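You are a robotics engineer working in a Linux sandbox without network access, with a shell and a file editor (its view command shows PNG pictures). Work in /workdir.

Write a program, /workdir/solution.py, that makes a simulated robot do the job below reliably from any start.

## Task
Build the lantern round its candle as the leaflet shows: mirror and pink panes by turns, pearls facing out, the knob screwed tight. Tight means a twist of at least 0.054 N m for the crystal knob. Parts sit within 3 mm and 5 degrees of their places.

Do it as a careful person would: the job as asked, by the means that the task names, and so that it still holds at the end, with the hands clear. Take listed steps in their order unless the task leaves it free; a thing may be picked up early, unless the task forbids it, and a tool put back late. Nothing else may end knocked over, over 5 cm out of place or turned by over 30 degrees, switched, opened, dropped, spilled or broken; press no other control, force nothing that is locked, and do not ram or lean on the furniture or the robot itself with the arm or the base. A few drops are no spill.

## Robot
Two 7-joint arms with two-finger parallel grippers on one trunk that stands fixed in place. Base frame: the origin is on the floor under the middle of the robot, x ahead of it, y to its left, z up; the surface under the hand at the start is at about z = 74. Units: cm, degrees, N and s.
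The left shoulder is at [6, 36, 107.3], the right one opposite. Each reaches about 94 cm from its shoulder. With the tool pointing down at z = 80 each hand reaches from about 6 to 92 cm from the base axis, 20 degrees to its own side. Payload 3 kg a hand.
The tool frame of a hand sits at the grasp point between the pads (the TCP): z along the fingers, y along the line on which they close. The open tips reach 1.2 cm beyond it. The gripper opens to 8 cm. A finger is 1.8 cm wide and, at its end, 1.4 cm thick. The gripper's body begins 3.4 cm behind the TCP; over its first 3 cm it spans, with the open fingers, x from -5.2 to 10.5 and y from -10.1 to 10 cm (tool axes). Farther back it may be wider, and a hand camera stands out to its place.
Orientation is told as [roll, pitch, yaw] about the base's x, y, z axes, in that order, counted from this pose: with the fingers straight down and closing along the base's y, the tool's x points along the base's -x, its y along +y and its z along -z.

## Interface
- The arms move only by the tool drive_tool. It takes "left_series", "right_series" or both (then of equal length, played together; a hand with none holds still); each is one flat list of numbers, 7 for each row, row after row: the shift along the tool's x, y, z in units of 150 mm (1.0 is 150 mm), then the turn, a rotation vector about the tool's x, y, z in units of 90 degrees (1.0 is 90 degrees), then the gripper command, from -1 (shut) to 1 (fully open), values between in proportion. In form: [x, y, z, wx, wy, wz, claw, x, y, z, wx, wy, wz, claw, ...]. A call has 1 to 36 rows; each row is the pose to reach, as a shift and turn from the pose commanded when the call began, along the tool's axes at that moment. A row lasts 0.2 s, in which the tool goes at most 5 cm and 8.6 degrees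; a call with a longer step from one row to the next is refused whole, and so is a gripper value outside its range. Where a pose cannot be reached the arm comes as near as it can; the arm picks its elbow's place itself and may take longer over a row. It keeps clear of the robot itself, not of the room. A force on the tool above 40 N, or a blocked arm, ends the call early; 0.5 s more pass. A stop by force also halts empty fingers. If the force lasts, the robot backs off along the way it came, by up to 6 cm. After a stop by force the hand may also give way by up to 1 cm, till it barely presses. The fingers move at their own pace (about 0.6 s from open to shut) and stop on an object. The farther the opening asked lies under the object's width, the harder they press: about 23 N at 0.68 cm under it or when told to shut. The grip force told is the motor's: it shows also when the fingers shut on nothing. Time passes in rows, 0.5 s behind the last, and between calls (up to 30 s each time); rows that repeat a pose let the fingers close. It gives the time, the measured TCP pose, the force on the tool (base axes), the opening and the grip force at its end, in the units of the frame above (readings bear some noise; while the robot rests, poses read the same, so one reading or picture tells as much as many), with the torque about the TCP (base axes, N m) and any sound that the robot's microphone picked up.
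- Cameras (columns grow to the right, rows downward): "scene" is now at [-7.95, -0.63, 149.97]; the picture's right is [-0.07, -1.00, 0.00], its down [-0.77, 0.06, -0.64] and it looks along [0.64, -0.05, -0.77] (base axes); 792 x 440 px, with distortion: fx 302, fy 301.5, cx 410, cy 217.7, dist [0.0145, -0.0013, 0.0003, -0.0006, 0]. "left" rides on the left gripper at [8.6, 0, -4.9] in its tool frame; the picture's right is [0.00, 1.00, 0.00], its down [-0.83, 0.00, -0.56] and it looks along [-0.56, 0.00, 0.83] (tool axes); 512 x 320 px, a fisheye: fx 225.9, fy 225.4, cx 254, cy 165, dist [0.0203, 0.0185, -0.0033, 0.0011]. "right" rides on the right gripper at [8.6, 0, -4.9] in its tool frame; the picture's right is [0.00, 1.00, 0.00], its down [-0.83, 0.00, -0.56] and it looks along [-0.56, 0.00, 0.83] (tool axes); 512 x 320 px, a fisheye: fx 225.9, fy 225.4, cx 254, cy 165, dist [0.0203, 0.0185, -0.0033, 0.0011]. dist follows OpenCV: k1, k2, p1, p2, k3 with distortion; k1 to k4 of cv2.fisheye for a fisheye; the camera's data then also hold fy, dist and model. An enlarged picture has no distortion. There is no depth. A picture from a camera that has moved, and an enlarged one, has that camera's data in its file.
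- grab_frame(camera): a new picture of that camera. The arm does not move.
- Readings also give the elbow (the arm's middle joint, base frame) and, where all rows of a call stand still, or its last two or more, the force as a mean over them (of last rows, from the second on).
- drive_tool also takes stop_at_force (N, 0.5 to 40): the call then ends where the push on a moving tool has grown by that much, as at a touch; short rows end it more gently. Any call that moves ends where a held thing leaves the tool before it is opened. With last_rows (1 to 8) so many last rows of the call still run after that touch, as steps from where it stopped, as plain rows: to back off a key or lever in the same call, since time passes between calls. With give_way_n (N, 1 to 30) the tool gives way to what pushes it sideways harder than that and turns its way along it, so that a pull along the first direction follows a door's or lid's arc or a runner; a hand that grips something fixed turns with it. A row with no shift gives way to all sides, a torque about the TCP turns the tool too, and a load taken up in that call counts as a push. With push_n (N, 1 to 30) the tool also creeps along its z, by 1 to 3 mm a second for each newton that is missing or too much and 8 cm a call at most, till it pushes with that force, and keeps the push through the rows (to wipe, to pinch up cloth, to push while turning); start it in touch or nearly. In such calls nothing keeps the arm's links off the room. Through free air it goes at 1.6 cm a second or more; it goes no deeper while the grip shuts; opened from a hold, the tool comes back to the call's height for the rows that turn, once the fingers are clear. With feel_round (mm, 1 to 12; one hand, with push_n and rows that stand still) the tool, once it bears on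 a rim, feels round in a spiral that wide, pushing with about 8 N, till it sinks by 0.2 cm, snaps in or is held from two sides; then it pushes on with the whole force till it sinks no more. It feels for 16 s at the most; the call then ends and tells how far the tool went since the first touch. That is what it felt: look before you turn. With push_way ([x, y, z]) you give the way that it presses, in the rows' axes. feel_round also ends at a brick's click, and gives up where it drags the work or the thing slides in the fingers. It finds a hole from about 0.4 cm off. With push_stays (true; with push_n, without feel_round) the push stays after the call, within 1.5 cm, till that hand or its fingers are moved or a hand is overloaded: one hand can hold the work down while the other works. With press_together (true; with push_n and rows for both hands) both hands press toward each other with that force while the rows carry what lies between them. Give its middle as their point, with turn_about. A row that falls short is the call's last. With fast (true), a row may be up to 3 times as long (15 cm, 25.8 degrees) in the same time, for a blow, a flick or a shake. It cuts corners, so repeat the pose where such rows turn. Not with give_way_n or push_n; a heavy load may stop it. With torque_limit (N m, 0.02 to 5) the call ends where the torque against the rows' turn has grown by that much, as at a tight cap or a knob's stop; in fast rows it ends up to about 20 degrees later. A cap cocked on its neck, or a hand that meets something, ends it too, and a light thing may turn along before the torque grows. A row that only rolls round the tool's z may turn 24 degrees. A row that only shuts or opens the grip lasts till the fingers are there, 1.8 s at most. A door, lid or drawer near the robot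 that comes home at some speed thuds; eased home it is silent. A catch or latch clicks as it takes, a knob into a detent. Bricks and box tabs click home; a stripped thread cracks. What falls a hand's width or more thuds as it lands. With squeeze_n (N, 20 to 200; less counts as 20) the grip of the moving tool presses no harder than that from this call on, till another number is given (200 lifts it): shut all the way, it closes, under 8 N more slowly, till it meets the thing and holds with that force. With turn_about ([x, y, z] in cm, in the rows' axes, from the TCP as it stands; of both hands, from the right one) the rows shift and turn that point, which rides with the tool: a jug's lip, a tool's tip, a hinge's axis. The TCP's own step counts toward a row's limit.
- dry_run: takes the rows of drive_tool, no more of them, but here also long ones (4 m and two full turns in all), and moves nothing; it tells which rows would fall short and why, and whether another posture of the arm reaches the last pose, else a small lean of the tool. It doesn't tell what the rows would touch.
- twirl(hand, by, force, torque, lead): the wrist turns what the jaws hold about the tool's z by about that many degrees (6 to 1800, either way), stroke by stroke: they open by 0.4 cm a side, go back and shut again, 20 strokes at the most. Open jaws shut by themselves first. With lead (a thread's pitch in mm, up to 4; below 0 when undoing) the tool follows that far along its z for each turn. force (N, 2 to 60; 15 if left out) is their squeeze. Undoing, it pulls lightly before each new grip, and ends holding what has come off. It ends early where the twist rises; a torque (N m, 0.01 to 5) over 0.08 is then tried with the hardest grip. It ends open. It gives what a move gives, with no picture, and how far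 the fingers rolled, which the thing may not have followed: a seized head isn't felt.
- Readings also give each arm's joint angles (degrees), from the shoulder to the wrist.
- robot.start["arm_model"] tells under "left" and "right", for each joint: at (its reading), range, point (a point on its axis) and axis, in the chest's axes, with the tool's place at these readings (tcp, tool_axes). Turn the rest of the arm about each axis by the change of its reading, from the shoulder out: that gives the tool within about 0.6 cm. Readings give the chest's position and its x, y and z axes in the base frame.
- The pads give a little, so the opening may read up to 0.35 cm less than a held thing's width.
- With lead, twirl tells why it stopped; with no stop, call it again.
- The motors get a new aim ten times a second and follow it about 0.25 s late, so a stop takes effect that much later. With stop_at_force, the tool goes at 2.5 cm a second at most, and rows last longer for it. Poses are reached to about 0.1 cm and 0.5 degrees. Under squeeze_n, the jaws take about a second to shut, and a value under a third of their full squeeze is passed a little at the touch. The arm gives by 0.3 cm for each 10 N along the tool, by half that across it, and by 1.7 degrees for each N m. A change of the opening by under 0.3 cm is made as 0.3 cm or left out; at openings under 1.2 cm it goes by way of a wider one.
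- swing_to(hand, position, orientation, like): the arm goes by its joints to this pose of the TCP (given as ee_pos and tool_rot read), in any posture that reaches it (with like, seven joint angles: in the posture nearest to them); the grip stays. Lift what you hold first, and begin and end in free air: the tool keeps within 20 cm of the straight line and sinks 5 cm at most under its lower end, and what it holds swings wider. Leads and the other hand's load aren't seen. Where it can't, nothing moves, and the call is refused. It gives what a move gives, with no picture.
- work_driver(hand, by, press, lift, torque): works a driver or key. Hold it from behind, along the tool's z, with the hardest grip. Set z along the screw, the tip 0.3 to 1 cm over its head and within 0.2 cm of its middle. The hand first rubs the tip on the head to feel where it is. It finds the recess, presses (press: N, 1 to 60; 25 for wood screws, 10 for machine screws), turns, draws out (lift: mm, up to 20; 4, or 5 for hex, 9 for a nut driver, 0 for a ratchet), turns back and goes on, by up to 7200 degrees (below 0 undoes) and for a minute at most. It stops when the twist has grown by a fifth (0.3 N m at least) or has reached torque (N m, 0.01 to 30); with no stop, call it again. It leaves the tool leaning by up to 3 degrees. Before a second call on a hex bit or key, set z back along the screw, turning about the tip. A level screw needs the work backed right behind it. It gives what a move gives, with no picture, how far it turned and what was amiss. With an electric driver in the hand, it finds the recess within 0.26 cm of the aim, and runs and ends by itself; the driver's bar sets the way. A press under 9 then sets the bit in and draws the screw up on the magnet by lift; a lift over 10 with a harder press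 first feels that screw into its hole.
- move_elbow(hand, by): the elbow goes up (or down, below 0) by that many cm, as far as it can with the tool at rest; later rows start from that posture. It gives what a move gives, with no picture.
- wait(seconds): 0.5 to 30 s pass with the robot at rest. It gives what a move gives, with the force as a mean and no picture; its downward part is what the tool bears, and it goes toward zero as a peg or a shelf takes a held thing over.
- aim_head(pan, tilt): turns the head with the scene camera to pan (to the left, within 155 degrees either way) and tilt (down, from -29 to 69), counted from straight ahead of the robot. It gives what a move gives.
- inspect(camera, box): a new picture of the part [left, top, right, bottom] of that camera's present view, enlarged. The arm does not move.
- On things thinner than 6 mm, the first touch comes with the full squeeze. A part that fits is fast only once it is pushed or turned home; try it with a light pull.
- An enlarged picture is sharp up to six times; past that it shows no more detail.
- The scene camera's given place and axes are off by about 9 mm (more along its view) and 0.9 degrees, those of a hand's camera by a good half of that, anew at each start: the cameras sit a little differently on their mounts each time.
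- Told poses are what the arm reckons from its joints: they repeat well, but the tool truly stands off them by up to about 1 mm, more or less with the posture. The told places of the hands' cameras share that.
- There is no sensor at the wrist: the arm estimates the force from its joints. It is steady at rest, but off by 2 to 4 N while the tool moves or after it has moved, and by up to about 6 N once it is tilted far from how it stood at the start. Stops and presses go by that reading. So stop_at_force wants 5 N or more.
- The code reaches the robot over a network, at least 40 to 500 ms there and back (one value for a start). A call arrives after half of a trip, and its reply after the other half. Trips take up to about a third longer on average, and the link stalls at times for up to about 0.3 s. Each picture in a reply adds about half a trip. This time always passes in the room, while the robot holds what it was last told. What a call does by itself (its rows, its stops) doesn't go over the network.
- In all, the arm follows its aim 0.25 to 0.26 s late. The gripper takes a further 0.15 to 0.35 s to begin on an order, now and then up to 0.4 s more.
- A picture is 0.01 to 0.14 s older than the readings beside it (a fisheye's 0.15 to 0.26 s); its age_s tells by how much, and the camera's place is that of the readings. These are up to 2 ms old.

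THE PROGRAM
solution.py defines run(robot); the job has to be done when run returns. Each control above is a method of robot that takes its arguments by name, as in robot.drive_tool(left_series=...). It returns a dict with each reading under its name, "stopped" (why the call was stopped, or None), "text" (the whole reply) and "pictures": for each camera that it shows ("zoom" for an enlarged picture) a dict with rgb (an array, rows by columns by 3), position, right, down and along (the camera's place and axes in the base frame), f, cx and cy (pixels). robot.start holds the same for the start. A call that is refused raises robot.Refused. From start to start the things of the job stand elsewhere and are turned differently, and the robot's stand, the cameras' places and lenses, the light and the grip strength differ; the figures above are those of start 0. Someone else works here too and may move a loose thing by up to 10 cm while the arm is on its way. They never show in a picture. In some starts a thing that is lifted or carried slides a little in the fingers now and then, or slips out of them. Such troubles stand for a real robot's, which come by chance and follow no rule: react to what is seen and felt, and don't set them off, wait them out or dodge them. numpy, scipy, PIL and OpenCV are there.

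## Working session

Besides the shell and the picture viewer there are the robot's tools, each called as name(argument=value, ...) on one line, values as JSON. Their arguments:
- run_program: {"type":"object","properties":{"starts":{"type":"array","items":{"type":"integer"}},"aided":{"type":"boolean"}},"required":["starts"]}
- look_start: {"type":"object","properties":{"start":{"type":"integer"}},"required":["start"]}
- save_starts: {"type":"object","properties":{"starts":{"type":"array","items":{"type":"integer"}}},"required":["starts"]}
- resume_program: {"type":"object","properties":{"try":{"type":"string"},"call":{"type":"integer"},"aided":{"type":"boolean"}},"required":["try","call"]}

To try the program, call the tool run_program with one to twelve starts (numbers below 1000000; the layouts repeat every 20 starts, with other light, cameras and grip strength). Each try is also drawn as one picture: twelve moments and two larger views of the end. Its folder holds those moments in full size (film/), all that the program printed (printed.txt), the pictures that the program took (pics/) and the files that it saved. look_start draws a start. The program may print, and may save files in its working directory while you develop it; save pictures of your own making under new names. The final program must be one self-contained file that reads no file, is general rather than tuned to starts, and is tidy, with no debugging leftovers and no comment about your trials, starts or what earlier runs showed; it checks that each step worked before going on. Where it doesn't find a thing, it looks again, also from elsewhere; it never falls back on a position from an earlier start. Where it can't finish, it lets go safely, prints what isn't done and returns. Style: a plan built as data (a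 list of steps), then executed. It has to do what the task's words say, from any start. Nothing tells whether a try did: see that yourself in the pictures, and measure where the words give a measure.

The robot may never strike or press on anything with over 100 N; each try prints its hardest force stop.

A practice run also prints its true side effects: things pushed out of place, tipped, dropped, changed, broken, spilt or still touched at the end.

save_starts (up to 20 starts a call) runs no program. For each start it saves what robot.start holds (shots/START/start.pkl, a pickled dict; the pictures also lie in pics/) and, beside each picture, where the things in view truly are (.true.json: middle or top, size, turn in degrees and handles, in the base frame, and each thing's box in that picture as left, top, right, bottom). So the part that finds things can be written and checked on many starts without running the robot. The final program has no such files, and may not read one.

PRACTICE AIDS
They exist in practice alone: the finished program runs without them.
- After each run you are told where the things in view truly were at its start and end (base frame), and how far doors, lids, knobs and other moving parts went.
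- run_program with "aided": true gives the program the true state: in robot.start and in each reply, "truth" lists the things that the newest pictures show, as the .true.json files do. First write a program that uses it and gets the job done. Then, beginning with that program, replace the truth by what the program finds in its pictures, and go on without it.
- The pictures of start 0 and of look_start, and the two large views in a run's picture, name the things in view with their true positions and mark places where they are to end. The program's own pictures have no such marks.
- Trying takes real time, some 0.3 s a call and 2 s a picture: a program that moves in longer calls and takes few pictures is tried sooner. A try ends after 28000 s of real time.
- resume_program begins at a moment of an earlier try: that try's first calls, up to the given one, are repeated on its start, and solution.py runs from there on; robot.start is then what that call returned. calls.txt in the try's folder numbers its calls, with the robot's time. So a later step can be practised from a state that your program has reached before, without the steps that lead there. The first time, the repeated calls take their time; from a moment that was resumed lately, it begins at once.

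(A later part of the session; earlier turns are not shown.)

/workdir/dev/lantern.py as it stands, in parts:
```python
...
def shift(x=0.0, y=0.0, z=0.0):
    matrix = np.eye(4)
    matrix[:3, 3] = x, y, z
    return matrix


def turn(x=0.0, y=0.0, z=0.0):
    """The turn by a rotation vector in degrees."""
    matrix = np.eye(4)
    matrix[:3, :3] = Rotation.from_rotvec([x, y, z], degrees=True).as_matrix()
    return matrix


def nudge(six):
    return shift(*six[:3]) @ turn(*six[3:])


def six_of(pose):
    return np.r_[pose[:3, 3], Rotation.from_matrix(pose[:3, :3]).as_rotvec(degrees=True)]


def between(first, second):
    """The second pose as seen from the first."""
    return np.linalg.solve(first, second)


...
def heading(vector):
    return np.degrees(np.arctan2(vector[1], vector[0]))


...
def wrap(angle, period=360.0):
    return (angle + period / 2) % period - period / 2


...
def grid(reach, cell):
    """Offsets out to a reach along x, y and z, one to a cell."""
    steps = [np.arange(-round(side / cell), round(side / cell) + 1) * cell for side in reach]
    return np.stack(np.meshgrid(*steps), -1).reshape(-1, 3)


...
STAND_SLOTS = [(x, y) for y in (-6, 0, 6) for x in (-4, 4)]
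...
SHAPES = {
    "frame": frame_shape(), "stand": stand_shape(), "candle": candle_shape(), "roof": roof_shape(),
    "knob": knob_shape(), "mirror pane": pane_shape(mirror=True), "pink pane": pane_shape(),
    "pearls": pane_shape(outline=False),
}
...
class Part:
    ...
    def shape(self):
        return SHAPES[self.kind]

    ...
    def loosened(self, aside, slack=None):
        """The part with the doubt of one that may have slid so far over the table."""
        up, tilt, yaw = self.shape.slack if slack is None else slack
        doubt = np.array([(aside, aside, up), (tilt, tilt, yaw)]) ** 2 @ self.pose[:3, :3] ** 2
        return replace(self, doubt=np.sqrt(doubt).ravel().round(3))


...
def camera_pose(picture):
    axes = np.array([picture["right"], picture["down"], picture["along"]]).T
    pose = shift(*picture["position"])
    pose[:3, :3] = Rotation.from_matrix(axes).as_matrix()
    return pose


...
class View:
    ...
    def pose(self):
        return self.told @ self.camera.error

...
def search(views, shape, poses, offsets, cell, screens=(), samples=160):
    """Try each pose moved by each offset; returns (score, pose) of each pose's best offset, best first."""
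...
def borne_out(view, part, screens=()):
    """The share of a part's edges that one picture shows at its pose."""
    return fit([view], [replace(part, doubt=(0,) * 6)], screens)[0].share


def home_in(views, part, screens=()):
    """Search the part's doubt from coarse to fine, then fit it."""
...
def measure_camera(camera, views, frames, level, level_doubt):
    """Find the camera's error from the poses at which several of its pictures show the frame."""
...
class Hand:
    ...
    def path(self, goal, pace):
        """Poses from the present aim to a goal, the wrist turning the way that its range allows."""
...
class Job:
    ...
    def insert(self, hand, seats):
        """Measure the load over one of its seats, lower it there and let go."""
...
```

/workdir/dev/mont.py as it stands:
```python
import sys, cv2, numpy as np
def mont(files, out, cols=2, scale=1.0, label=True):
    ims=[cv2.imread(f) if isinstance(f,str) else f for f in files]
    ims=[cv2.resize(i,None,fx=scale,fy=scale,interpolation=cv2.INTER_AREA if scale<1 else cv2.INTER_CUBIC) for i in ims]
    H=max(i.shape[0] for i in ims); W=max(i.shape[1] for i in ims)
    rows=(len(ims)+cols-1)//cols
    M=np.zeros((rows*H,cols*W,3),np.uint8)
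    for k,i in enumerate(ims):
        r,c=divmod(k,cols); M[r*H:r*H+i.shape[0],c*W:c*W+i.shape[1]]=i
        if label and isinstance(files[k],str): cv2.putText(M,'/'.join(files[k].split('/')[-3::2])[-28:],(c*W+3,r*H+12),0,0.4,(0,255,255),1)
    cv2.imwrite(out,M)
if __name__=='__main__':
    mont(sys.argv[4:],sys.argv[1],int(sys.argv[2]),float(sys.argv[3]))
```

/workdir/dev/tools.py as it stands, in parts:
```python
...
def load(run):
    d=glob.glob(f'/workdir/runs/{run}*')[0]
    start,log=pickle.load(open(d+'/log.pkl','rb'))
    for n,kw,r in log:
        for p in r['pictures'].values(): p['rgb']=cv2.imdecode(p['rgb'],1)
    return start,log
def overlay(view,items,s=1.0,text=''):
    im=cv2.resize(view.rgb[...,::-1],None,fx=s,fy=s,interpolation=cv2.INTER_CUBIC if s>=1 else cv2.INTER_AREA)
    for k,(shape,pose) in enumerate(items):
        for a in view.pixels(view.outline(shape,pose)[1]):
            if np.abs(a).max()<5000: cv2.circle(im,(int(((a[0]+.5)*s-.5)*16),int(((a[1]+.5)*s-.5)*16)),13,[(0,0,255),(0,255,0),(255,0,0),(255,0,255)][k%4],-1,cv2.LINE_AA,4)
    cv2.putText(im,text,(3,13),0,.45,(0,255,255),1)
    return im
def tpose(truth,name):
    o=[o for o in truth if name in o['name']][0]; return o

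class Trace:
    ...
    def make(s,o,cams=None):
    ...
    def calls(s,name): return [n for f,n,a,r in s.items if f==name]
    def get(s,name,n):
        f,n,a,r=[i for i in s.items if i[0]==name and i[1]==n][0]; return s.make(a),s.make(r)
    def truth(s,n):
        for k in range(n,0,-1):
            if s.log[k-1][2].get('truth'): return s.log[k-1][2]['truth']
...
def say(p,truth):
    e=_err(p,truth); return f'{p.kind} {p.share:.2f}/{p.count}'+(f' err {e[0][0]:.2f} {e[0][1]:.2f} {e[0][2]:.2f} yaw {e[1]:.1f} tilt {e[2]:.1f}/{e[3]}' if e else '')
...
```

run_program(starts=[41,42,43,44,45,51,54,56], aided=true)

```text
start 41: the program ran to its end; ended at 153 s after 101 calls; force stops 0; side effects: none; picture: runs/014_start41/film.png
truly, at the start (base frame, cm): lantern frame middle [61.2, -2.5, 79.0], turned 3.0 degrees; pillar candle middle [50.3, -23.0, 79.3], turned -91.0 degrees; mirror pane middle [60.1, 21.5, 79.9], turned -95.0 degrees; pink pane middle [59.4, 13.5, 79.9], turned -95.0 degrees; mirror pane middle [54.1, 22.0, 79.9], turned -95.0 degrees; pink pane middle [53.4, 14.0, 79.9], turned -95.0 degrees; mirror pane middle [48.1, 22.5, 79.9], turned -95.0 degrees; pink pane middle [47.4, 14.5, 79.9], turned -95.0 degrees; lantern roof middle [61.2, -20.6, 78.8], turned -96.0 degrees; crystal knob middle [48.8, -32.4, 76.2], turned -64.0 degrees; pane stand middle [53.9, 18.0, 75.3], turned -95.0 degrees; roof stand middle [57.8, -27.1, 74.9], turned -91.0 degrees; lantern leaflet middle [90.6, 22.3, 87.3], turned -90.0 degrees
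truly, at the end (base frame, cm): lantern frame middle [61.2, -2.5, 79.0], turned 3.0 degrees; pillar candle middle [50.3, -23.0, 79.3], turned -91.0 degrees; mirror pane middle [60.1, 21.5, 79.9], turned -95.0 degrees; pink pane middle [59.4, 13.5, 79.9], turned -95.0 degrees; mirror pane middle [54.1, 22.0, 79.9], turned -95.0 degrees; pink pane middle [53.4, 14.0, 79.9], turned -95.0 degrees; mirror pane middle [48.1, 22.5, 79.9], turned -95.0 degrees; pink pane middle [47.4, 14.5, 79.9], turned -95.0 degrees; lantern roof middle [61.2, -20.6, 78.8], turned -96.0 degrees; crystal knob middle [48.8, -32.4, 76.2], turned -64.0 degrees; roof stand middle [57.8, -27.1, 74.9], turned -91.0 degrees

start 42: the program ran to its end; ended at 812 s after 473 calls; force stops 0; side effects: none; picture: runs/014_start42/film.png
truly, at the start (base frame, cm): lantern frame middle [48.9, -9.6, 79.0], turned 160.0 degrees; pillar candle middle [43.1, -39.5, 79.3], turned -74.0 degrees; mirror pane middle [51.8, 15.6, 79.9], turned -92.0 degrees; pink pane middle [51.5, 7.6, 79.9], turned -92.0 degrees; mirror pane middle [45.8, 15.9, 79.9], turned -92.0 degrees; pink pane middle [45.5, 7.9, 79.9], turned -92.0 degrees; mirror pane middle [39.8, 16.1, 79.9], turned -92.0 degrees; pink pane middle [39.6, 8.1, 79.9], turned -92.0 degrees; lantern roof middle [56.9, -35.9, 78.8], turned 2.0 degrees; crystal knob middle [46.8, -44.5, 76.2], turned -163.0 degrees; pane stand middle [45.9, 11.9, 75.3], turned -92.0 degrees; roof stand middle [51.4, -41.3, 74.9], turned -74.0 degrees; lantern leaflet middle [84.7, 12.5, 87.3], turned -100.0 degrees
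truly, at the end (base frame, cm): lantern frame middle [48.9, -9.6, 79.0], turned 160.0 degrees; pillar candle middle [48.9, -9.6, 79.5], turned -19.0 degrees; mirror pane middle [53.8, -8.7, 80.5], turned 100.0 degrees; pink pane middle [52.1, -13.4, 80.5], turned 40.0 degrees; mirror pane middle [47.2, -14.3, 80.5], turned -19.0 degrees; pink pane middle [50.6, -4.9, 80.5], turned 161.0 degrees; mirror pane middle [45.7, -5.8, 80.5], turned -139.0 degrees; pink pane middle [44.0, -10.5, 80.5], turned -80.0 degrees; lantern roof middle [48.9, -9.6, 87.0], turned 39.0 degrees; crystal knob middle [48.9, -9.6, 91.9], turned 50.0 degrees; roof stand middle [51.4, -41.3, 74.9], turned -74.0 degrees

start 43: the program ran to its end; ended at 895 s after 492 calls; force stops 0; side effects: none; picture: runs/014_start43/film.png
truly, at the start (base frame, cm): lantern frame middle [59.0, 2.7, 79.0], turned -115.0 degrees; pillar candle middle [52.8, -19.4, 79.3], turned -7.0 degrees; mirror pane middle [62.9, 32.6, 79.9], turned -78.0 degrees; pink pane middle [64.5, 24.7, 79.9], turned -78.0 degrees; mirror pane middle [57.0, 31.3, 79.9], turned -78.0 degrees; pink pane middle [58.7, 23.5, 79.9], turned -78.0 degrees; mirror pane middle [51.1, 30.1, 79.9], turned -78.0 degrees; pink pane middle [52.8, 22.2, 79.9], turned -78.0 degrees; lantern roof middle [65.3, -18.7, 78.8], turned -29.0 degrees; crystal knob middle [48.7, -28.1, 76.2], turned -45.0 degrees; pane stand middle [58.0, 27.4, 75.3], turned -78.0 degrees; roof stand middle [57.8, -22.6, 74.9], turned -92.0 degrees; lantern leaflet middle [90.4, 33.5, 87.3], turned -82.0 degrees
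truly, at the end (base frame, cm): lantern frame middle [59.0, 2.7, 79.0], turned -115.0 degrees; pillar candle middle [59.0, 2.8, 79.5], turned -1.0 degrees; mirror pane middle [63.1, 5.6, 80.5], turned 125.0 degrees; pink pane middle [63.6, 0.7, 80.5], turned 66.0 degrees; mirror pane middle [59.5, -2.2, 80.5], turned 6.0 degrees; pink pane middle [58.5, 7.7, 80.5], turned -175.0 degrees; mirror pane middle [54.4, 4.8, 80.5], turned -115.0 degrees; pink pane middle [54.9, -0.2, 80.5], turned -55.0 degrees; lantern roof middle [59.1, 2.7, 87.0], turned -54.0 degrees; crystal knob middle [59.1, 2.7, 91.9], turned 21.0 degrees; pane stand middle [58.0, 27.4, 75.3], turned -78.0 degrees

start 44: the program ran to its end; ended at 505 s after 371 calls; force stops 0; side effects: none; picture: runs/014_start44/film.png
truly, at the start (base frame, cm): lantern frame middle [48.7, 1.1, 79.0], turned 96.0 degrees; pillar candle middle [44.3, -23.8, 79.3], turned 17.0 degrees; mirror pane middle [52.9, 26.9, 79.9], turned -72.0 degrees; pink pane middle [55.3, 19.2, 79.9], turned -72.0 degrees; mirror pane middle [47.2, 25.1, 79.9], turned -72.0 degrees; pink pane middle [49.6, 17.4, 79.9], turned -72.0 degrees; mirror pane middle [41.5, 23.2, 79.9], turned -72.0 degrees; pink pane middle [43.9, 15.6, 79.9], turned -72.0 degrees; lantern roof middle [58.3, -17.4, 78.5], turned 35.0 degrees; crystal knob middle [41.6, -33.7, 76.2], turned -33.0 degrees; roof stand middle [49.5, -27.0, 74.9], turned -90.0 degrees; pane stand middle [48.6, 21.3, 75.3], turned -72.0 degrees; lantern leaflet middle [78.6, 30.7, 87.3], turned -88.0 degrees
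truly, at the end (base frame, cm): lantern frame middle [48.7, 1.0, 79.0], turned 96.0 degrees; pillar candle middle [48.7, 1.0, 79.5], turned 52.0 degrees; mirror pane middle [53.7, 1.6, 80.5], turned 96.0 degrees; pink pane middle [51.6, -3.0, 80.5], turned 36.0 degrees; mirror pane middle [46.6, -3.5, 80.5], turned -24.0 degrees; pink pane middle [50.8, 5.5, 80.5], turned 156.0 degrees; mirror pane middle [45.7, 5.1, 80.5], turned -143.0 degrees; pink pane middle [43.8, 15.6, 79.9], turned -73.0 degrees; lantern roof middle [58.3, -17.4, 78.5], turned 35.0 degrees; crystal knob middle [41.6, -33.7, 76.2], turned -33.0 degrees; roof stand middle [49.5, -27.0, 74.9], turned -90.0 degrees; pane stand middle [48.5, 21.3, 75.3], turned -73.0 degrees

start 45: the program ran to its end; ended at 836 s after 449 calls; force stops 0; side effects: none; picture: runs/014_start45/film.png
truly, at the start (base frame, cm): lantern frame middle [58.9, -2.7, 79.0], turned 177.0 degrees; pillar candle middle [52.6, -21.2, 79.3], turned -117.0 degrees; mirror pane middle [60.3, 28.4, 79.9], turned -63.0 degrees; pink pane middle [63.9, 21.3, 79.9], turned -63.0 degrees; mirror pane middle [54.9, 25.7, 79.9], turned -63.0 degrees; pink pane middle [58.6, 18.6, 79.9], turned -63.0 degrees; mirror pane middle [49.6, 23.0, 79.9], turned -63.0 degrees; pink pane middle [53.2, 15.8, 79.9], turned -63.0 degrees; lantern roof middle [68.0, -23.9, 78.7], turned 3.0 degrees; crystal knob middle [50.6, -31.9, 76.8], turned -98.0 degrees; pane stand middle [56.9, 22.2, 75.3], turned -63.0 degrees; roof stand middle [58.7, -28.0, 74.9], turned -98.0 degrees
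truly, at the end (base frame, cm): lantern frame middle [58.8, -2.7, 79.0], turned 177.0 degrees; pillar candle middle [58.8, -2.8, 79.5], turned -135.0 degrees; mirror pane middle [63.3, -0.5, 80.5], turned 117.0 degrees; pink pane middle [63.0, -5.5, 80.5], turned 57.0 degrees; mirror pane middle [58.6, -7.7, 80.5], turned -3.0 degrees; pink pane middle [59.1, 2.3, 80.5], turned 177.0 degrees; mirror pane middle [54.6, 0.0, 80.5], turned -123.0 degrees; pink pane middle [54.4, -5.0, 80.5], turned -63.0 degrees; lantern roof middle [58.8, -2.7, 87.0], turned -64.0 degrees; crystal knob middle [58.8, -2.7, 91.9], turned -63.0 degrees; roof stand middle [58.7, -28.0, 74.9], turned -98.0 degrees

start 51: the program ran to its end; ended at 799 s after 433 calls; force stops 0; side effects: none; picture: runs/014_start51/film.png
truly, at the start (base frame, cm): lantern frame middle [57.1, -14.9, 79.0], turned -54.0 degrees; pillar candle middle [40.4, -30.7, 79.3], turned -54.0 degrees; mirror pane middle [56.3, 9.1, 79.9], turned -90.0 degrees; pink pane middle [56.4, 1.1, 79.9], turned -90.0 degrees; mirror pane middle [50.3, 9.0, 79.9], turned -90.0 degrees; pink pane middle [50.4, 1.0, 79.9], turned -90.0 degrees; mirror pane middle [44.3, 9.0, 79.9], turned -90.0 degrees; pink pane middle [44.4, 1.0, 79.9], turned -90.0 degrees; lantern roof middle [57.6, -45.7, 78.6], turned 25.0 degrees; crystal knob middle [42.0, -42.0, 76.8], turned -90.0 degrees; lantern leaflet middle [82.1, 13.4, 87.3], turned -85.0 degrees; roof stand middle [49.5, -37.0, 74.9], turned -90.0 degrees; pane stand middle [50.6, 5.0, 75.3], turned -90.0 degrees
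truly, at the end (base frame, cm): lantern frame middle [57.1, -15.0, 79.0], turned -53.0 degrees; pillar candle middle [57.2, -15.0, 79.5], turned -48.0 degrees; mirror pane middle [61.1, -12.0, 80.5], turned 127.0 degrees; pink pane middle [61.7, -17.0, 80.5], turned 67.0 degrees; mirror pane middle [57.6, -19.9, 80.5], turned 7.0 degrees; pink pane middle [56.6, -10.0, 80.5], turned -173.0 degrees; mirror pane middle [52.5, -12.9, 80.5], turned -114.0 degrees; pink pane middle [53.1, -17.9, 80.5], turned -54.0 degrees; lantern roof middle [57.1, -15.0, 87.0], turned 67.0 degrees; crystal knob middle [57.1, -15.0, 91.9], turned -65.0 degrees; roof stand middle [49.5, -37.0, 74.9], turned -90.0 degrees

start 54: the program ran to its end; ended at 785 s after 432 calls; force stops 0; side effects: none; picture: runs/014_start54/film.png
truly, at the start (base frame, cm): lantern frame middle [67.8, -8.8, 79.0], turned 12.0 degrees; pillar candle middle [56.7, -29.8, 79.3], turned -81.0 degrees; mirror pane middle [69.6, 23.1, 79.9], turned -92.0 degrees; pink pane middle [69.3, 15.1, 79.9], turned -92.0 degrees; mirror pane middle [63.7, 23.3, 79.9], turned -92.0 degrees; pink pane middle [63.3, 15.3, 79.9], turned -92.0 degrees; mirror pane middle [57.7, 23.6, 79.9], turned -92.0 degrees; pink pane middle [57.3, 15.6, 79.9], turned -92.0 degrees; lantern roof middle [70.3, -35.3, 78.8], turned 174.0 degrees; crystal knob middle [58.1, -38.7, 76.8], turned -81.0 degrees; pane stand middle [63.7, 19.3, 75.3], turned -92.0 degrees; roof stand middle [64.7, -32.6, 74.9], turned -81.0 degrees
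truly, at the end (base frame, cm): lantern frame middle [67.8, -8.8, 79.0], turned 12.0 degrees; pillar candle middle [67.7, -8.9, 79.5], turned -53.0 degrees; mirror pane middle [71.4, -5.5, 80.5], turned 132.0 degrees; pink pane middle [72.6, -10.4, 80.5], turned 72.0 degrees; mirror pane middle [68.8, -13.7, 80.5], turned 13.0 degrees; pink pane middle [66.8, -3.9, 80.5], turned -168.0 degrees; mirror pane middle [63.0, -7.3, 80.5], turned -108.0 degrees; pink pane middle [64.1, -12.2, 80.5], turned -48.0 degrees; lantern roof middle [67.8, -8.8, 87.0], turned -169.0 degrees; crystal knob middle [67.8, -8.8, 91.9], turned -49.0 degrees; roof stand middle [64.6, -32.5, 74.9], turned -82.0 degrees

start 56: the program ran to its end; ended at 759 s after 425 calls; force stops 0; side effects: none; picture: runs/014_start56/film.png
truly, at the start (base frame, cm): lantern frame middle [72.4, -2.7, 79.0], turned -17.0 degrees; pillar candle middle [55.8, -25.2, 79.3], turned -86.0 degrees; mirror pane middle [68.5, 24.0, 79.9], turned -95.0 degrees; pink pane middle [67.7, 16.1, 79.9], turned -95.0 degrees; mirror pane middle [62.5, 24.6, 79.9], turned -95.0 degrees; pink pane middle [61.8, 16.7, 79.9], turned -95.0 degrees; mirror pane middle [56.6, 25.2, 79.9], turned -95.0 degrees; pink pane middle [55.8, 17.2, 79.9], turned -95.0 degrees; lantern roof middle [68.4, -31.4, 78.8], turned 31.0 degrees; crystal knob middle [56.4, -34.2, 76.8], turned -86.0 degrees; roof stand middle [63.5, -28.8, 74.9], turned -86.0 degrees; pane stand middle [62.3, 20.6, 75.3], turned -95.0 degrees
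truly, at the end (base frame, cm): lantern frame middle [72.4, -2.7, 79.0], turned -17.0 degrees; pillar candle middle [72.4, -2.7, 79.5], turned -104.0 degrees; mirror pane middle [70.9, -7.5, 80.5], turned -17.0 degrees; pink pane middle [73.9, 2.1, 80.5], turned 163.0 degrees; mirror pane middle [69.0, 1.0, 80.5], turned -137.0 degrees; pink pane middle [75.8, -6.4, 80.5], turned 42.0 degrees; mirror pane middle [77.3, -1.6, 80.5], turned 102.0 degrees; pink pane middle [67.5, -3.8, 80.5], turned -77.0 degrees; lantern roof middle [72.4, -2.7, 87.0], turned 41.0 degrees; crystal knob middle [72.4, -2.7, 91.9], turned -51.0 degrees
```

```bash
cd /workdir; for k in 41 42 43 44 45 51 54 56; do echo "== $k"; grep -v '^   \[' runs/014_start$k/out.txt | grep -v '^Done'; done; cat runs/014_start41/out.txt | cut -c1-200
```

```text
== 41
  measure how the left camera sits: the pictures of the frame disagree
  measure how the left camera sits: the pictures of the frame disagree
  measure how the left camera sits: the pictures of the frame disagree
Not done: measure how the left camera sits; stand the candle in the ring; slide a mirror pane into side 1; slide a mirror pane into side 5; slide a mirror pane into side 3; slide a pink pane into side 0; slide a pink pane into side 2; slide a pink pane into side 4; put the roof on; set the knob on the stud; screw the knob tight; take the hands away
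== 42
== 43
  measure how the right camera sits: the pictures of the frame disagree
== 44
  slide a pink pane into side 4: no pink pane is left in the stand
  slide a pink pane into side 4: no pink pane is left in the stand
  slide a pink pane into side 4: no pink pane is left in the stand
  slide a pink pane into side 4: no pink pane is left in the stand
  slide a pink pane into side 4: no pink pane is left in the stand
Not done: slide a pink pane into side 4; put the roof on; set the knob on the stud; screw the knob tight; take the hands away
== 45
== 51
== 54
== 56
   [5] scan 0.4s: frame 0.12@55,-23 0.11@54,-22 0.11@54,-21
   [5] scan 0.4s: stand 0.26@52,-24 0.26@52,-24 0.22@58,-25
   [5] scan 0.1s: candle 0.60@50,-21 0.49@50,-21 0.19@26,-28
   [5] scan 0.1s: roof 0.16@49,-25 0.15@49,-25 0.12@61,-26
   [6] scan 0.5s: frame 0.42@60,0 0.38@60,0 0.20@52,-0
   [6] scan 0.4s: stand 0.28@52,18 0.28@52,18 0.24@38,18
   [6] scan 0.1s: candle 0.59@50,-21 0.58@50,-21 0.32@57,2
   [6] scan 0.1s: roof 0.39@60,-18 0.39@60,-18 0.24@57,0
   [7] scan 0.4s: frame 0.18@84,20 0.15@84,20 0.14@83,40
   [7] scan 0.4s: stand 0.38@52,20 0.38@52,20 0.25@38,20
   [7] scan 0.0s: candle 0.26@82,40 0.25@84,41 0.23@48,25
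   [7] scan 0.1s: roof 0.17@82,23 0.17@81,23 0.16@82,37
Done: look the table over
   [10] scan 0.4s: frame 0.39@61,-2 0.38@61,-2 0.18@64,-2
   [13] identify 0.5s: frame 0.88/469 err -0.46 0.14 0.34 yaw -0.1 tilt 0.0/0
   [16] home_in 0.4s: frame 0.90/480 err -0.46 0.37 0.17 yaw -0.1 tilt 0.4/0
   [20] home_in 0.4s: frame 0.88/542 err -0.47 -0.15 0.38 yaw -0.1 tilt 0.3/0
   [23] home_in 0.4s: frame 0.88/449 err -0.22 -0.65 0.21 yaw -0.1 tilt 0.3/0
   [27] home_in 0.4s: frame 0.92/498 err -0.15 -0.42 0.56 yaw -0.1 tilt 0.4/0
   [30] home_in 0.4s: frame 0.90/506 err 0.55 -0.44 0.50 yaw -0.1 tilt 0.4/0
   [30] measure_camera 0.1s: [-0.21  0.11  0.61 -0.36 -0.05  0.07] frame 0.89/2475 err 0.17 -0.02 0.04 yaw -0.2 tilt 0.0/0
Done: measure how the right camera sits
   [35] scan 0.4s: frame 0.40@61,-3 0.40@61,-3 0.15@66,-2
   [38] identify 0.5s: frame 0.90/485 err -0.18 0.12 0.16 yaw 0.3 tilt 0.0/0
   [42] home_in 0.4s: frame 0.93/450 err -0.31 0.05 0.06 yaw 0.3 tilt 0.3/0
   [46] home_in 0.4s: frame 0.90/527 err -0.09 0.14 0.13 yaw 0.3 tilt 0.1/0
   [49] home_in 0.5s: frame 0.87/503 err 0.16 0.20 0.04 yaw 0.4 tilt 0.1/0
   [53] home_in 0.5s: frame 0.89/493 err 0.07 0.05 0.19 yaw 0.3 tilt 0.0/0
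   [56] home_in 0.5s: frame 0.88/521 err 0.15 -0.23 0.15 yaw 0.2 tilt 0.3/0
   [56] measure_camera 0.2s: [ 0.03  0.03  0.16 -0.14 -0.55  0.7 ] frame 0.77/2485 err -0.07 -0.11 0.03 yaw -0.6 tilt 0.0/0
  measure how the left camera sits: the pictures of the frame disagree
   [59] scan 0.4s: frame 0.43@61,-2 0.39@61,-2 0.15@65,-2
   [62] identify 0.7s: frame 0.88/486 err -0.19 0.09 0.08 yaw 0.3 tilt 0.0/0
   [65] home_in 0.5s: frame 0.92/450 err -0.31 0.05 0.07 yaw 0.3 tilt 0.3/0
   [68] home_in 0.5s: frame 0.90/527 err -0.09 0.14 0.11 yaw 0.3 tilt 0.1/0
   [71] home_in 0.5s: frame 0.87/495 err 0.13 0.21 0.03 yaw 0.4 tilt 0.1/0
   [74] home_in 0.5s: frame 0.88/493 err 0.08 0.05 0.18 yaw 0.2 tilt 0.1/0
   [77] home_in 0.5s: frame 0.89/520 err 0.15 -0.24 0.19 yaw 0.2 tilt 0.3/0
   [77] measure_camera 0.2s: [ 0.03  0.01  0.16 -0.16 -0.56  0.72] frame 0.79/2486 err -0.07 -0.11 0.03 yaw -0.6 tilt 0.0/0
  measure how the left camera sits: the pictures of the frame disagree
   [80] scan 0.5s: frame 0.45@61,-2 0.42@61,-2 0.15@65,-2
   [83] identify 0.6s: frame 0.89/486 err -0.21 0.11 0.10 yaw 0.3 tilt 0.0/0
   [86] home_in 0.5s: frame 0.93/450 err -0.30 0.05 0.04 yaw 0.3 tilt 0.3/0
   [89] home_in 0.5s: frame 0.90/527 err -0.09 0.13 0.12 yaw 0.3 tilt 0.1/0
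   [92] home_in 0.5s: frame 0.87/495 err 0.14 0.19 0.04 yaw 0.3 tilt 0.2/0
   [96] home_in 0.5s: frame 0.89/493 err 0.05 0.03 0.20 yaw 0.3 tilt 0.0/0
   [99] home_in 0.5s: frame 0.88/520 err 0.14 -0.23 0.17 yaw 0.2 tilt 0.3/0
   [99] measure_camera 0.2s: [ 0.1   0.03  0.15 -0.12 -0.71  0.84] frame 0.78/2486 err -0.08 -0.11 0.03 yaw -0.8 tilt 0.0/0
  measure how the left camera sits: the pictures of the frame disagree
Not done: measure how the left camera sits; stand the candle in the ring; slide a mirror pane into side 1; slide a mirror pane into side 5; slide a mirror pane into side 3; slide a pink pane into side
```

```bash
cd /workdir && grep -h measure_camera runs/014_start*/out.txt | cut -c1-200; cat > /tmp/a.py <<'E'
import sys; sys.path.insert(0,'/workdir/dev')
from tools import *
T=Trace('014_start41')
for n in T.calls('measure_camera')[:2]:
    a,r=T.get('measure_camera',n)
    cam,views,frames,level,ld=a
    print(n,level,ld,six_of(cam.error))
    for v,f in zip(views,frames):
        print('  ',v.n,say(f,T.truth(n)), six_of(v.told), heading(f.pose[:,0]))
    fr=measure_camera(cam,views,frames,level,ld)
    print(six_of(cam.error),say(fr,T.truth(n)),[round(borne_out(v,fr),2) for v in views])
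    for v in views:
        p=home_in([v],fr.loosened(0.5,(0.5,2,3))); print('     ',say(p,T.truth(n)))
E
python3 /tmp/a.py
```

```text
   [30] measure_camera 0.1s: [-0.21  0.11  0.61 -0.36 -0.05  0.07] frame 0.89/2475 err 0.17 -0.02 0.04 yaw -0.2 tilt 0.0/0
   [56] measure_camera 0.2s: [ 0.03  0.03  0.16 -0.14 -0.55  0.7 ] frame 0.77/2485 err -0.07 -0.11 0.03 yaw -0.6 tilt 0.0/0
   [77] measure_camera 0.2s: [ 0.03  0.01  0.16 -0.16 -0.56  0.72] frame 0.79/2486 err -0.07 -0.11 0.03 yaw -0.6 tilt 0.0/0
   [99] measure_camera 0.2s: [ 0.1   0.03  0.15 -0.12 -0.71  0.84] frame 0.78/2486 err -0.08 -0.11 0.03 yaw -0.8 tilt 0.0/0
   [30] measure_camera 0.1s: [-0.51  0.09  0.23 -0.24  0.57  0.07] frame 0.84/2430 err 0.04 0.08 0.09 yaw 0.6 tilt 0.0/0
   [56] measure_camera 0.2s: [-0.09 -0.11  0.16 -0.05  0.53 -0.24] frame 0.79/2481 err 0.05 -0.04 0.08 yaw 0.5 tilt 0.0/0
   [30] measure_camera 0.1s: [-0.29  0.38  0.89  0.64  0.68 -0.93] frame 0.73/2481 err -0.06 0.16 0.09 yaw 2.0 tilt 0.0/0
   [51] measure_camera 0.2s: [-0.21  0.38  0.88  0.64  0.43  0.01] frame 0.86/2482 err -0.05 0.14 0.11 yaw 1.0 tilt 0.0/0
   [75] measure_camera 0.2s: [-0.04 -0.   -1.01  0.34  0.37  0.41] frame 0.81/2480 err -0.06 -0.02 0.10 yaw 0.3 tilt 0.0/0
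   [30] measure_camera 0.1s: [ 0.19  0.46  0.45  0.04 -0.11  0.08] frame 0.88/2402 err 0.05 -0.13 0.07 yaw -0.5 tilt 0.0/0
   [56] measure_camera 0.1s: [ 0.2  -0.04  0.5   0.23  0.19  0.12] frame 0.78/2511 err -0.10 -0.14 0.06 yaw -0.2 tilt 0.0/0
   [30] measure_camera 0.1s: [ 0.47  0.21 -0.21 -0.22 -0.14  0.17] frame 0.89/2480 err -0.15 0.09 0.06 yaw 0.3 tilt 0.0/0
   [55] measure_camera 0.2s: [-0.15 -0.19 -0.3   0.41 -0.74 -0.57] frame 0.78/2497 err 0.06 0.06 0.06 yaw 0.5 tilt 0.0/0
   [30] measure_camera 0.1s: [ 0.33  0.38 -0.74  0.13  0.11 -0.18] frame 0.89/2489 err 0.04 -0.22 0.04 yaw 0.4 tilt 0.0/0
   [54] measure_camera 0.1s: [ 0.16  0.47 -0.9   0.06 -0.33  0.65] frame 0.88/2429 err -0.11 -0.04 0.04 yaw 0.1 tilt 0.0/0
   [31] measure_camera 0.1s: [-0.49  0.02  1.16  0.35  0.34 -0.37] frame 0.83/2496 err -0.07 0.10 0.12 yaw 0.3 tilt 0.0/0
   [55] measure_camera 0.1s: [ 0.26  0.53  0.99  0.37  0.18 -0.05] frame 0.82/2451 err 0.02 -0.07 0.11 yaw -0.0 tilt 0.0/0
   [30] measure_camera 0.1s: [-0.19  0.03 -1.06 -0.32  0.6  -0.54] frame 0.87/2454 err 0.12 -0.02 0.13 yaw 0.0 tilt 0.0/0
   [55] measure_camera 0.1s: [ 0.01 -0.45 -0.49  0.92 -0.35  0.61] frame 0.86/2508 err 0.01 -0.10 0.12 yaw -0.7 tilt 0.0/0
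30 74.0 0.3 [0. 0. 0. 0. 0. 0.]
   16 frame 0.90/480 err -0.46 0.37 0.17 yaw -0.1 tilt 0.4/0 [ 40.54   2.57  99.47 103.39  81.56  41.83] 2.9461063694892364
   20 frame 0.88/542 err -0.47 -0.15 0.38 yaw -0.1 tilt 0.3/0 [ 49.93  -9.13 105.37  77.2  137.71  42.74] 2.8816635873916
   23 frame 0.88/449 err -0.22 -0.65 0.21 yaw -0.1 tilt 0.3/0 [ 55.89 -22.75  99.46  18.31 153.63  78.95] 2.889243220270632
   27 frame 0.92/498 err -0.15 -0.42 0.56 yaw -0.1 tilt 0.4/0 [ 59.93  -6.43 108.06  20.6  175.39  24.87] 2.9245029261737256
   30 frame 0.90/506 err 0.55 -0.44 0.50 yaw -0.1 tilt 0.4/0 [  68.22   -5.64  107.24   89.87 -137.59  -29.09] 2.9345110726962855
[-0.21  0.11  0.61 -0.36 -0.05  0.07] frame 0.89/2475 err 0.17 -0.02 0.04 yaw -0.2 tilt 0.0/0 [np.float64(0.89), np.float64(0.89), np.float64(0.88), np.float64(0.91), np.float64(0.89)]
      frame 0.90/480 err 0.15 -0.01 0.04 yaw -0.1 tilt 0.1/0
      frame 0.88/542 err 0.17 -0.03 0.03 yaw -0.2 tilt 0.0/0
      frame 0.88/449 err 0.16 -0.03 0.08 yaw -0.2 tilt 0.0/0
      frame 0.92/498 err 0.18 -0.02 0.03 yaw -0.2 tilt 0.1/0
      frame 0.90/506 err 0.16 -0.02 0.04 yaw -0.2 tilt 0.1/0
56 74.0399371582742 0.02 [0. 0. 0. 0. 0. 0.]
   42 frame 0.93/450 err -0.31 0.05 0.06 yaw 0.3 tilt 0.3/0 [ 40.45  -6.05  99.32  87.33 104.35  53.13] 3.269538236975035
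   46 frame 0.90/527 err -0.09 0.14 0.13 yaw 0.3 tilt 0.1/0 [ 50.63   4.87 105.2  131.35  68.52  21.16] 3.31382285439634
   49 frame 0.87/503 err 0.16 0.20 0.04 yaw 0.4 tilt 0.1/0 [ 57.48  18.12  99.26 125.34  11.02   5.74] 3.377197155013207
   53 frame 0.89/493 err 0.07 0.05 0.19 yaw 0.3 tilt 0.0/0 [ 60.38   1.5  107.84 163.16  14.44   2.47] 3.2615317536739137
   56 frame 0.88/521 err 0.15 -0.23 0.15 yaw 0.2 tilt 0.3/0 [ 68.52   0.21 107.07 130.6  -91.15 -19.68] 3.2295620750334355
[ 0.03  0.03  0.16 -0.14 -0.55  0.7 ] frame 0.77/2485 err -0.07 -0.11 0.03 yaw -0.6 tilt 0.0/0 [np.float64(0.92), np.float64(0.9), np.float64(0.31), np.float64(0.86), np.float64(0.87)]
      frame 0.93/450 err -0.09 -0.10 0.04 yaw -0.6 tilt 0.1/0
      frame 0.90/527 err -0.06 -0.12 0.05 yaw -0.6 tilt 0.1/0
      frame 0.87/503 err 0.01 -0.02 0.02 yaw -0.5 tilt 0.2/0
      frame 0.90/493 err -0.09 -0.12 0.05 yaw -0.6 tilt 0.3/0
      frame 0.88/521 err -0.06 -0.10 0.04 yaw -0.6 tilt 0.1/0
```

```bash
cd /workdir && cat > /tmp/a.py <<'E'
import sys; sys.path.insert(0,'/workdir/dev')
from tools import *
import os
D=[]
for d in sorted(glob.glob('/workdir/runs/01[34]_start*')):
    T=Trace(os.path.basename(d))
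    for n in T.calls('measure_camera'):
        it=[i for i in T.items if i[0]=='measure_camera' and i[1]==n][0]
        cam,views,frames,level,ld=it[2]
        told=[camera_pose(T.log[v['n']-1][2]['pictures']['zoom']) for v in views]
        seen=[between(t@v['error'],f['pose']) for t,v,f in zip(told,views,frames)]
        o=tpose(T.truth(n),'lantern frame')
        D.append((os.path.basename(d),n,cam['name'],told,seen,o,level,ld,it[3]['pose']))
pickle.dump(D,open('/tmp/cal.pkl','wb'))
print(len(D), D[0][5])
E
python3 /tmp/a.py
cat > /tmp/b.py <<'E'
import sys; sys.path.insert(0,'/workdir/dev')
from tools import *
D=pickle.load(open('/tmp/cal.pkl','rb'))
def solve(told,seen,level,ld,w,prior,loss='linear'):
    f0=told[0]@seen[0]
    start=shift(*f0[:2,3],level)@turn(z=heading(f0[:,0]))
    st=lambda g:start@shift(*g[6:9])@turn(z=g[9])
    def offs(g): return np.array([six_of(between(st(g),t@nudge(g[:6])@s)) for t,s in zip(told,seen)])
    def m(g):
        o=offs(g); o[:,5]=wrap(o[:,5],60)
        return np.r_[(o/w).ravel(),g[:6]/prior,g[8]/ld]
    g=least_squares(m,np.zeros(10),loss=loss).x
    return g,st(g),offs(g)
def report(name,fn):
    E=[];R=[];last={};dy=[]
    for d,n,cam,told,seen,o,level,ld,px in D:
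        P,res=fn(told,seen,level,ld,px)
        e=np.r_[P[:3,3]+[0,0,5]-o['centre'],wrap(heading(P[:,0])-o['yaw'],60)]; E.append(e)
        if res is not None: R.append(res)
        if cam=='right': last[d]=e
        elif d in last: dy.append(e-last[d])
    print(name,'rms',np.sqrt(np.mean(np.square(E),0)),'max',np.abs(E).max(0),'l-r rms',np.sqrt(np.mean(np.square(dy),0)),np.abs(dy).max(0))
    if R: R=np.vstack(R); print('      res rms',np.sqrt((R**2).mean(0)),'max',np.abs(R).max(0))
report('pixel',lambda t,s,l,ld,px:(px,None))
for w in ([.05,.05,.05,.3,.3,.3],[.05,.05,.05,.2,.2,.1],[.04,.04,.05,.15,.15,.07],[.08,.08,.08,.15,.15,.07],[.08,.08,.08,.3,.3,.15]):
  for prior in ([1]*6,[.5,.5,.7,.4,.4,.4]):
    report(f'{w} {prior}',lambda t,s,l,ld,px:solve(t,s,74.0 if ld>0.1 else l,ld,np.array(w),np.array(prior))[1:])
E
python3 /tmp/b.py
```

```text
30 {'name': 'lantern frame', 'centre': [69.7, 4.4, 79.0], 'size': [13.9, 12.0, 10.0], 'yaw': 68.0, 'tilt': 0, 'foot_top_z': [74.0, 84.0]}
pixel rms [0.09 0.1  0.09 0.58] max [0.17 0.22 0.13 1.98] l-r rms [0.16 0.11 0.01 0.45] [0.24 0.2  0.01 0.73]
[0.05, 0.05, 0.05, 0.3, 0.3, 0.3] [1, 1, 1, 1, 1, 1] rms [0.09 0.1  0.09 0.35] max [0.17 0.22 0.14 0.73] l-r rms [0.16 0.12 0.02 0.21] [0.24 0.21 0.06 0.41]
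      res rms [0.02 0.02 0.02 0.07 0.07 0.03] max [0.06 0.07 0.06 0.22 0.21 0.09]
[0.05, 0.05, 0.05, 0.3, 0.3, 0.3] [0.5, 0.5, 0.7, 0.4, 0.4, 0.4] rms [0.09 0.1  0.09 0.41] max [0.17 0.22 0.14 0.85] l-r rms [0.16 0.12 0.03 0.27] [0.24 0.22 0.06 0.57]
      res rms [0.02 0.02 0.02 0.08 0.08 0.03] max [0.06 0.07 0.07 0.23 0.26 0.08]
[0.05, 0.05, 0.05, 0.2, 0.2, 0.1] [1, 1, 1, 1, 1, 1] rms [0.09 0.1  0.09 0.33] max [0.17 0.22 0.14 0.68] l-r rms [0.16 0.12 0.02 0.16] [0.24 0.21 0.06 0.32]
      res rms [0.02 0.02 0.02 0.07 0.07 0.03] max [0.06 0.07 0.06 0.19 0.19 0.08]
[0.05, 0.05, 0.05, 0.2, 0.2, 0.1] [0.5, 0.5, 0.7, 0.4, 0.4, 0.4] rms [0.09 0.1  0.09 0.38] max [0.17 0.22 0.14 0.7 ] l-r rms [0.16 0.12 0.03 0.19] [0.24 0.22 0.06 0.47]
      res rms [0.02 0.02 0.02 0.07 0.07 0.03] max [0.06 0.07 0.07 0.2  0.21 0.08]
[0.04, 0.04, 0.05, 0.15, 0.15, 0.07] [1, 1, 1, 1, 1, 1] rms [0.09 0.1  0.1  0.33] max [0.17 0.22 0.14 0.69] l-r rms [0.16 0.12 0.03 0.16] [0.24 0.21 0.06 0.3 ]
      res rms [0.02 0.02 0.02 0.07 0.07 0.03] max [0.06 0.07 0.06 0.18 0.19 0.08]
[0.04, 0.04, 0.05, 0.15, 0.15, 0.07] [0.5, 0.5, 0.7, 0.4, 0.4, 0.4] rms [0.09 0.1  0.09 0.36] max [0.17 0.22 0.14 0.67] l-r rms [0.16 0.12 0.03 0.16] [0.24 0.22 0.06 0.41]
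      res rms [0.02 0.02 0.02 0.07 0.07 0.03] max [0.06 0.07 0.07 0.19 0.2  0.08]
[0.08, 0.08, 0.08, 0.15, 0.15, 0.07] [1, 1, 1, 1, 1, 1] rms [0.09 0.1  0.09 0.33] max [0.17 0.22 0.13 0.64] l-r rms [0.16 0.12 0.02 0.13] [0.25 0.21 0.04 0.25]
      res rms [0.02 0.02 0.02 0.06 0.07 0.03] max [0.07 0.07 0.06 0.18 0.19 0.08]
[0.08, 0.08, 0.08, 0.15, 0.15, 0.07] [0.5, 0.5, 0.7, 0.4, 0.4, 0.4] rms [0.09 0.1  0.09 0.36] max [0.17 0.23 0.15 0.66] l-r rms [0.16 0.12 0.03 0.14] [0.25 0.22 0.05 0.38]
      res rms [0.02 0.02 0.02 0.07 0.07 0.03] max [0.07 0.07 0.07 0.19 0.19 0.08]
[0.08, 0.08, 0.08, 0.3, 0.3, 0.15] [1, 1, 1, 1, 1, 1] rms [0.09 0.1  0.09 0.34] max [0.17 0.22 0.13 0.66] l-r rms [0.16 0.12 0.02 0.15] [0.25 0.21 0.04 0.36]
      res rms [0.02 0.02 0.02 0.07 0.07 0.03] max [0.06 0.07 0.06 0.19 0.2  0.08]
[0.08, 0.08, 0.08, 0.3, 0.3, 0.15] [0.5, 0.5, 0.7, 0.4, 0.4, 0.4] rms [0.09 0.1  0.09 0.41] max [0.17 0.23 0.15 0.89] l-r rms [0.16 0.12 0.03 0.27] [0.25 0.22 0.05 0.55]
      res rms [0.02 0.02 0.02 0.08 0.08 0.03] max [0.07 0.07 0.07 0.21 0.25 0.08]
```

```bash
cd /workdir && grep -n "read_slot\|Done\|slide a" runs/014_start44/out.txt | cut -c1-170 | head -70
```

```text
13:Done: look the table over
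22:Done: measure how the right camera sits
31:Done: measure how the left camera sits
39:Done: stand the candle in the ring
43:   [116] read_slot 0.0s: (-4, -6) pink pane 0.00/0 err -0.03 -0.05 0.03 yaw -0.5 tilt 0.0/0
44:   [116] read_slot 0.0s: (4, -6) mirror pane 0.00/0 err -0.04 -0.12 0.03 yaw -0.5 tilt 0.0/0
45:   [116] read_slot 0.0s: (-4, 0) pink pane 0.00/0 err -0.05 -0.06 0.03 yaw -0.5 tilt 0.0/0
46:   [116] read_slot 0.0s: (4, 0) mirror pane 0.00/0 err -0.06 -0.13 0.03 yaw -0.5 tilt 0.0/0
47:   [116] read_slot 0.0s: (-4, 6) empty
48:   [116] read_slot 0.0s: (4, 6) mirror pane 0.00/0 err -0.08 -0.04 0.03 yaw -0.5 tilt 0.0/0
54:Done: slide a mirror pane into side 1
60:Done: slide a mirror pane into side 5
66:Done: slide a mirror pane into side 3
74:Done: slide a pink pane into side 0
80:Done: slide a pink pane into side 2
84:   [297] read_slot 0.0s: (-4, -6) empty
85:   [297] read_slot 0.0s: (4, -6) empty
86:   [297] read_slot 0.0s: (-4, 0) empty
87:   [297] read_slot 0.0s: (4, 0) empty
88:   [297] read_slot 0.0s: (-4, 6) empty
89:   [297] read_slot 0.0s: (4, 6) empty
90:  slide a pink pane into side 4: no pink pane is left in the stand
94:   [315] read_slot 0.0s: (-4, -6) empty
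95:   [315] read_slot 0.0s: (4, -6) empty
96:   [315] read_slot 0.0s: (-4, 0) empty
97:   [315] read_slot 0.0s: (4, 0) empty
98:   [315] read_slot 0.0s: (-4, 6) empty
99:   [315] read_slot 0.0s: (4, 6) empty
100:  slide a pink pane into side 4: no pink pane is left in the stand
104:   [333] read_slot 0.0s: (-4, -6) empty
105:   [333] read_slot 0.0s: (4, -6) empty
106:   [333] read_slot 0.0s: (-4, 0) empty
107:   [333] read_slot 0.0s: (4, 0) empty
108:   [333] read_slot 0.0s: (-4, 6) empty
109:   [333] read_slot 0.0s: (4, 6) empty
110:  slide a pink pane into side 4: no pink pane is left in the stand
114:   [351] read_slot 0.0s: (-4, -6) empty
115:   [351] read_slot 0.0s: (4, -6) empty
116:   [351] read_slot 0.0s: (-4, 0) empty
117:   [351] read_slot 0.0s: (4, 0) empty
118:   [351] read_slot 0.0s: (-4, 6) empty
119:   [351] read_slot 0.0s: (4, 6) empty
120:  slide a pink pane into side 4: no pink pane is left in the stand
124:   [369] read_slot 0.0s: (-4, -6) empty
125:   [369] read_slot 0.0s: (4, -6) empty
126:   [369] read_slot 0.0s: (-4, 0) empty
127:   [369] read_slot 0.0s: (4, 0) empty
128:   [369] read_slot 0.0s: (-4, 6) empty
129:   [369] read_slot 0.0s: (4, 6) empty
130:  slide a pink pane into side 4: no pink pane is left in the stand
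131:Not done: slide a pink pane into side 4; put the roof on; set the knob on the stud; screw the knob tight; take the hands away
```

```bash
cd /workdir && cat > /tmp/a.py <<'E'
import sys; sys.path.insert(0,'/workdir/dev')
from tools import *
T=Trace('014_start44')
ims=[]
for n in (116,297):
    it=[i for i in T.items if i[0]=='read_slot' and i[1]==n]
    views,stand,slot=T.make(it[4][2])
    for v in views:
        items=[(SHAPES['pearls'],stand.pose@shift(*slot,5.9)@turn(z=y)) for y in (0,)]
        ims.append(overlay(v,[],1.0,f'{v.n}'))
    for k in range(6):
        slot=STAND_SLOTS[k]
        sc=[[search([v],SHAPES['pearls'],[stand.pose@shift(*slot,5.9)@turn(z=y)],grid((.1,.1,0),.1),.1)[0][0] for v in views] for y in (0,180)]
        print(n,slot,np.round(sc,2).tolist())
    print([i.shape for i in ims])
H=max(i.shape[0] for i in ims);W=max(i.shape[1] for i in ims)
ims=[cv2.copyMakeBorder(i,0,H-i.shape[0],0,W-i.shape[1],0) for i in ims]
cv2.imwrite('/tmp/m.png',cv2.resize(np.vstack([np.hstack(ims[:3]),np.hstack(ims[3:])]),None,fx=.8,fy=.8,interpolation=cv2.INTER_AREA))
E
python3 /tmp/a.py
```

```text
116 (-4, -6) [[0.1, 0.12, 0.09], [0.13, 0.32, 0.23]]
116 (4, -6) [[0.07, 0.07, 0.1], [0.18, 0.22, 0.2]]
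116 (-4, 0) [[0.07, 0.17, 0.03], [0.13, 0.3, 0.26]]
116 (4, 0) [[0.01, 0.28, 0.05], [0.0, 0.32, 0.17]]
116 (-4, 6) [[0.05, 0.08, 0.13], [0.19, 0.17, 0.16]]
116 (4, 6) [[0.01, 0.03, 0.2], [0.0, 0.02, 0.09]]
[(512, 512, 3), (512, 512, 3), (512, 512, 3)]
297 (-4, -6) [[0.15, 0.03, 0.02], [0.13, 0.08, 0.03]]
297 (4, -6) [[0.2, 0.03, 0.01], [0.16, 0.09, 0.02]]
297 (-4, 0) [[0.08, 0.15, 0.02], [0.02, 0.19, 0.08]]
297 (4, 0) [[0.08, 0.23, 0.02], [0.02, 0.31, 0.08]]
297 (-4, 6) [[0.06, 0.09, 0.15], [0.22, 0.17, 0.2]]
297 (4, 6) [[0.01, 0.09, 0.19], [0.01, 0.03, 0.23]]
[(512, 512, 3), (512, 512, 3), (512, 512, 3), (512, 512, 3), (512, 512, 3), (512, 512, 3)]
```

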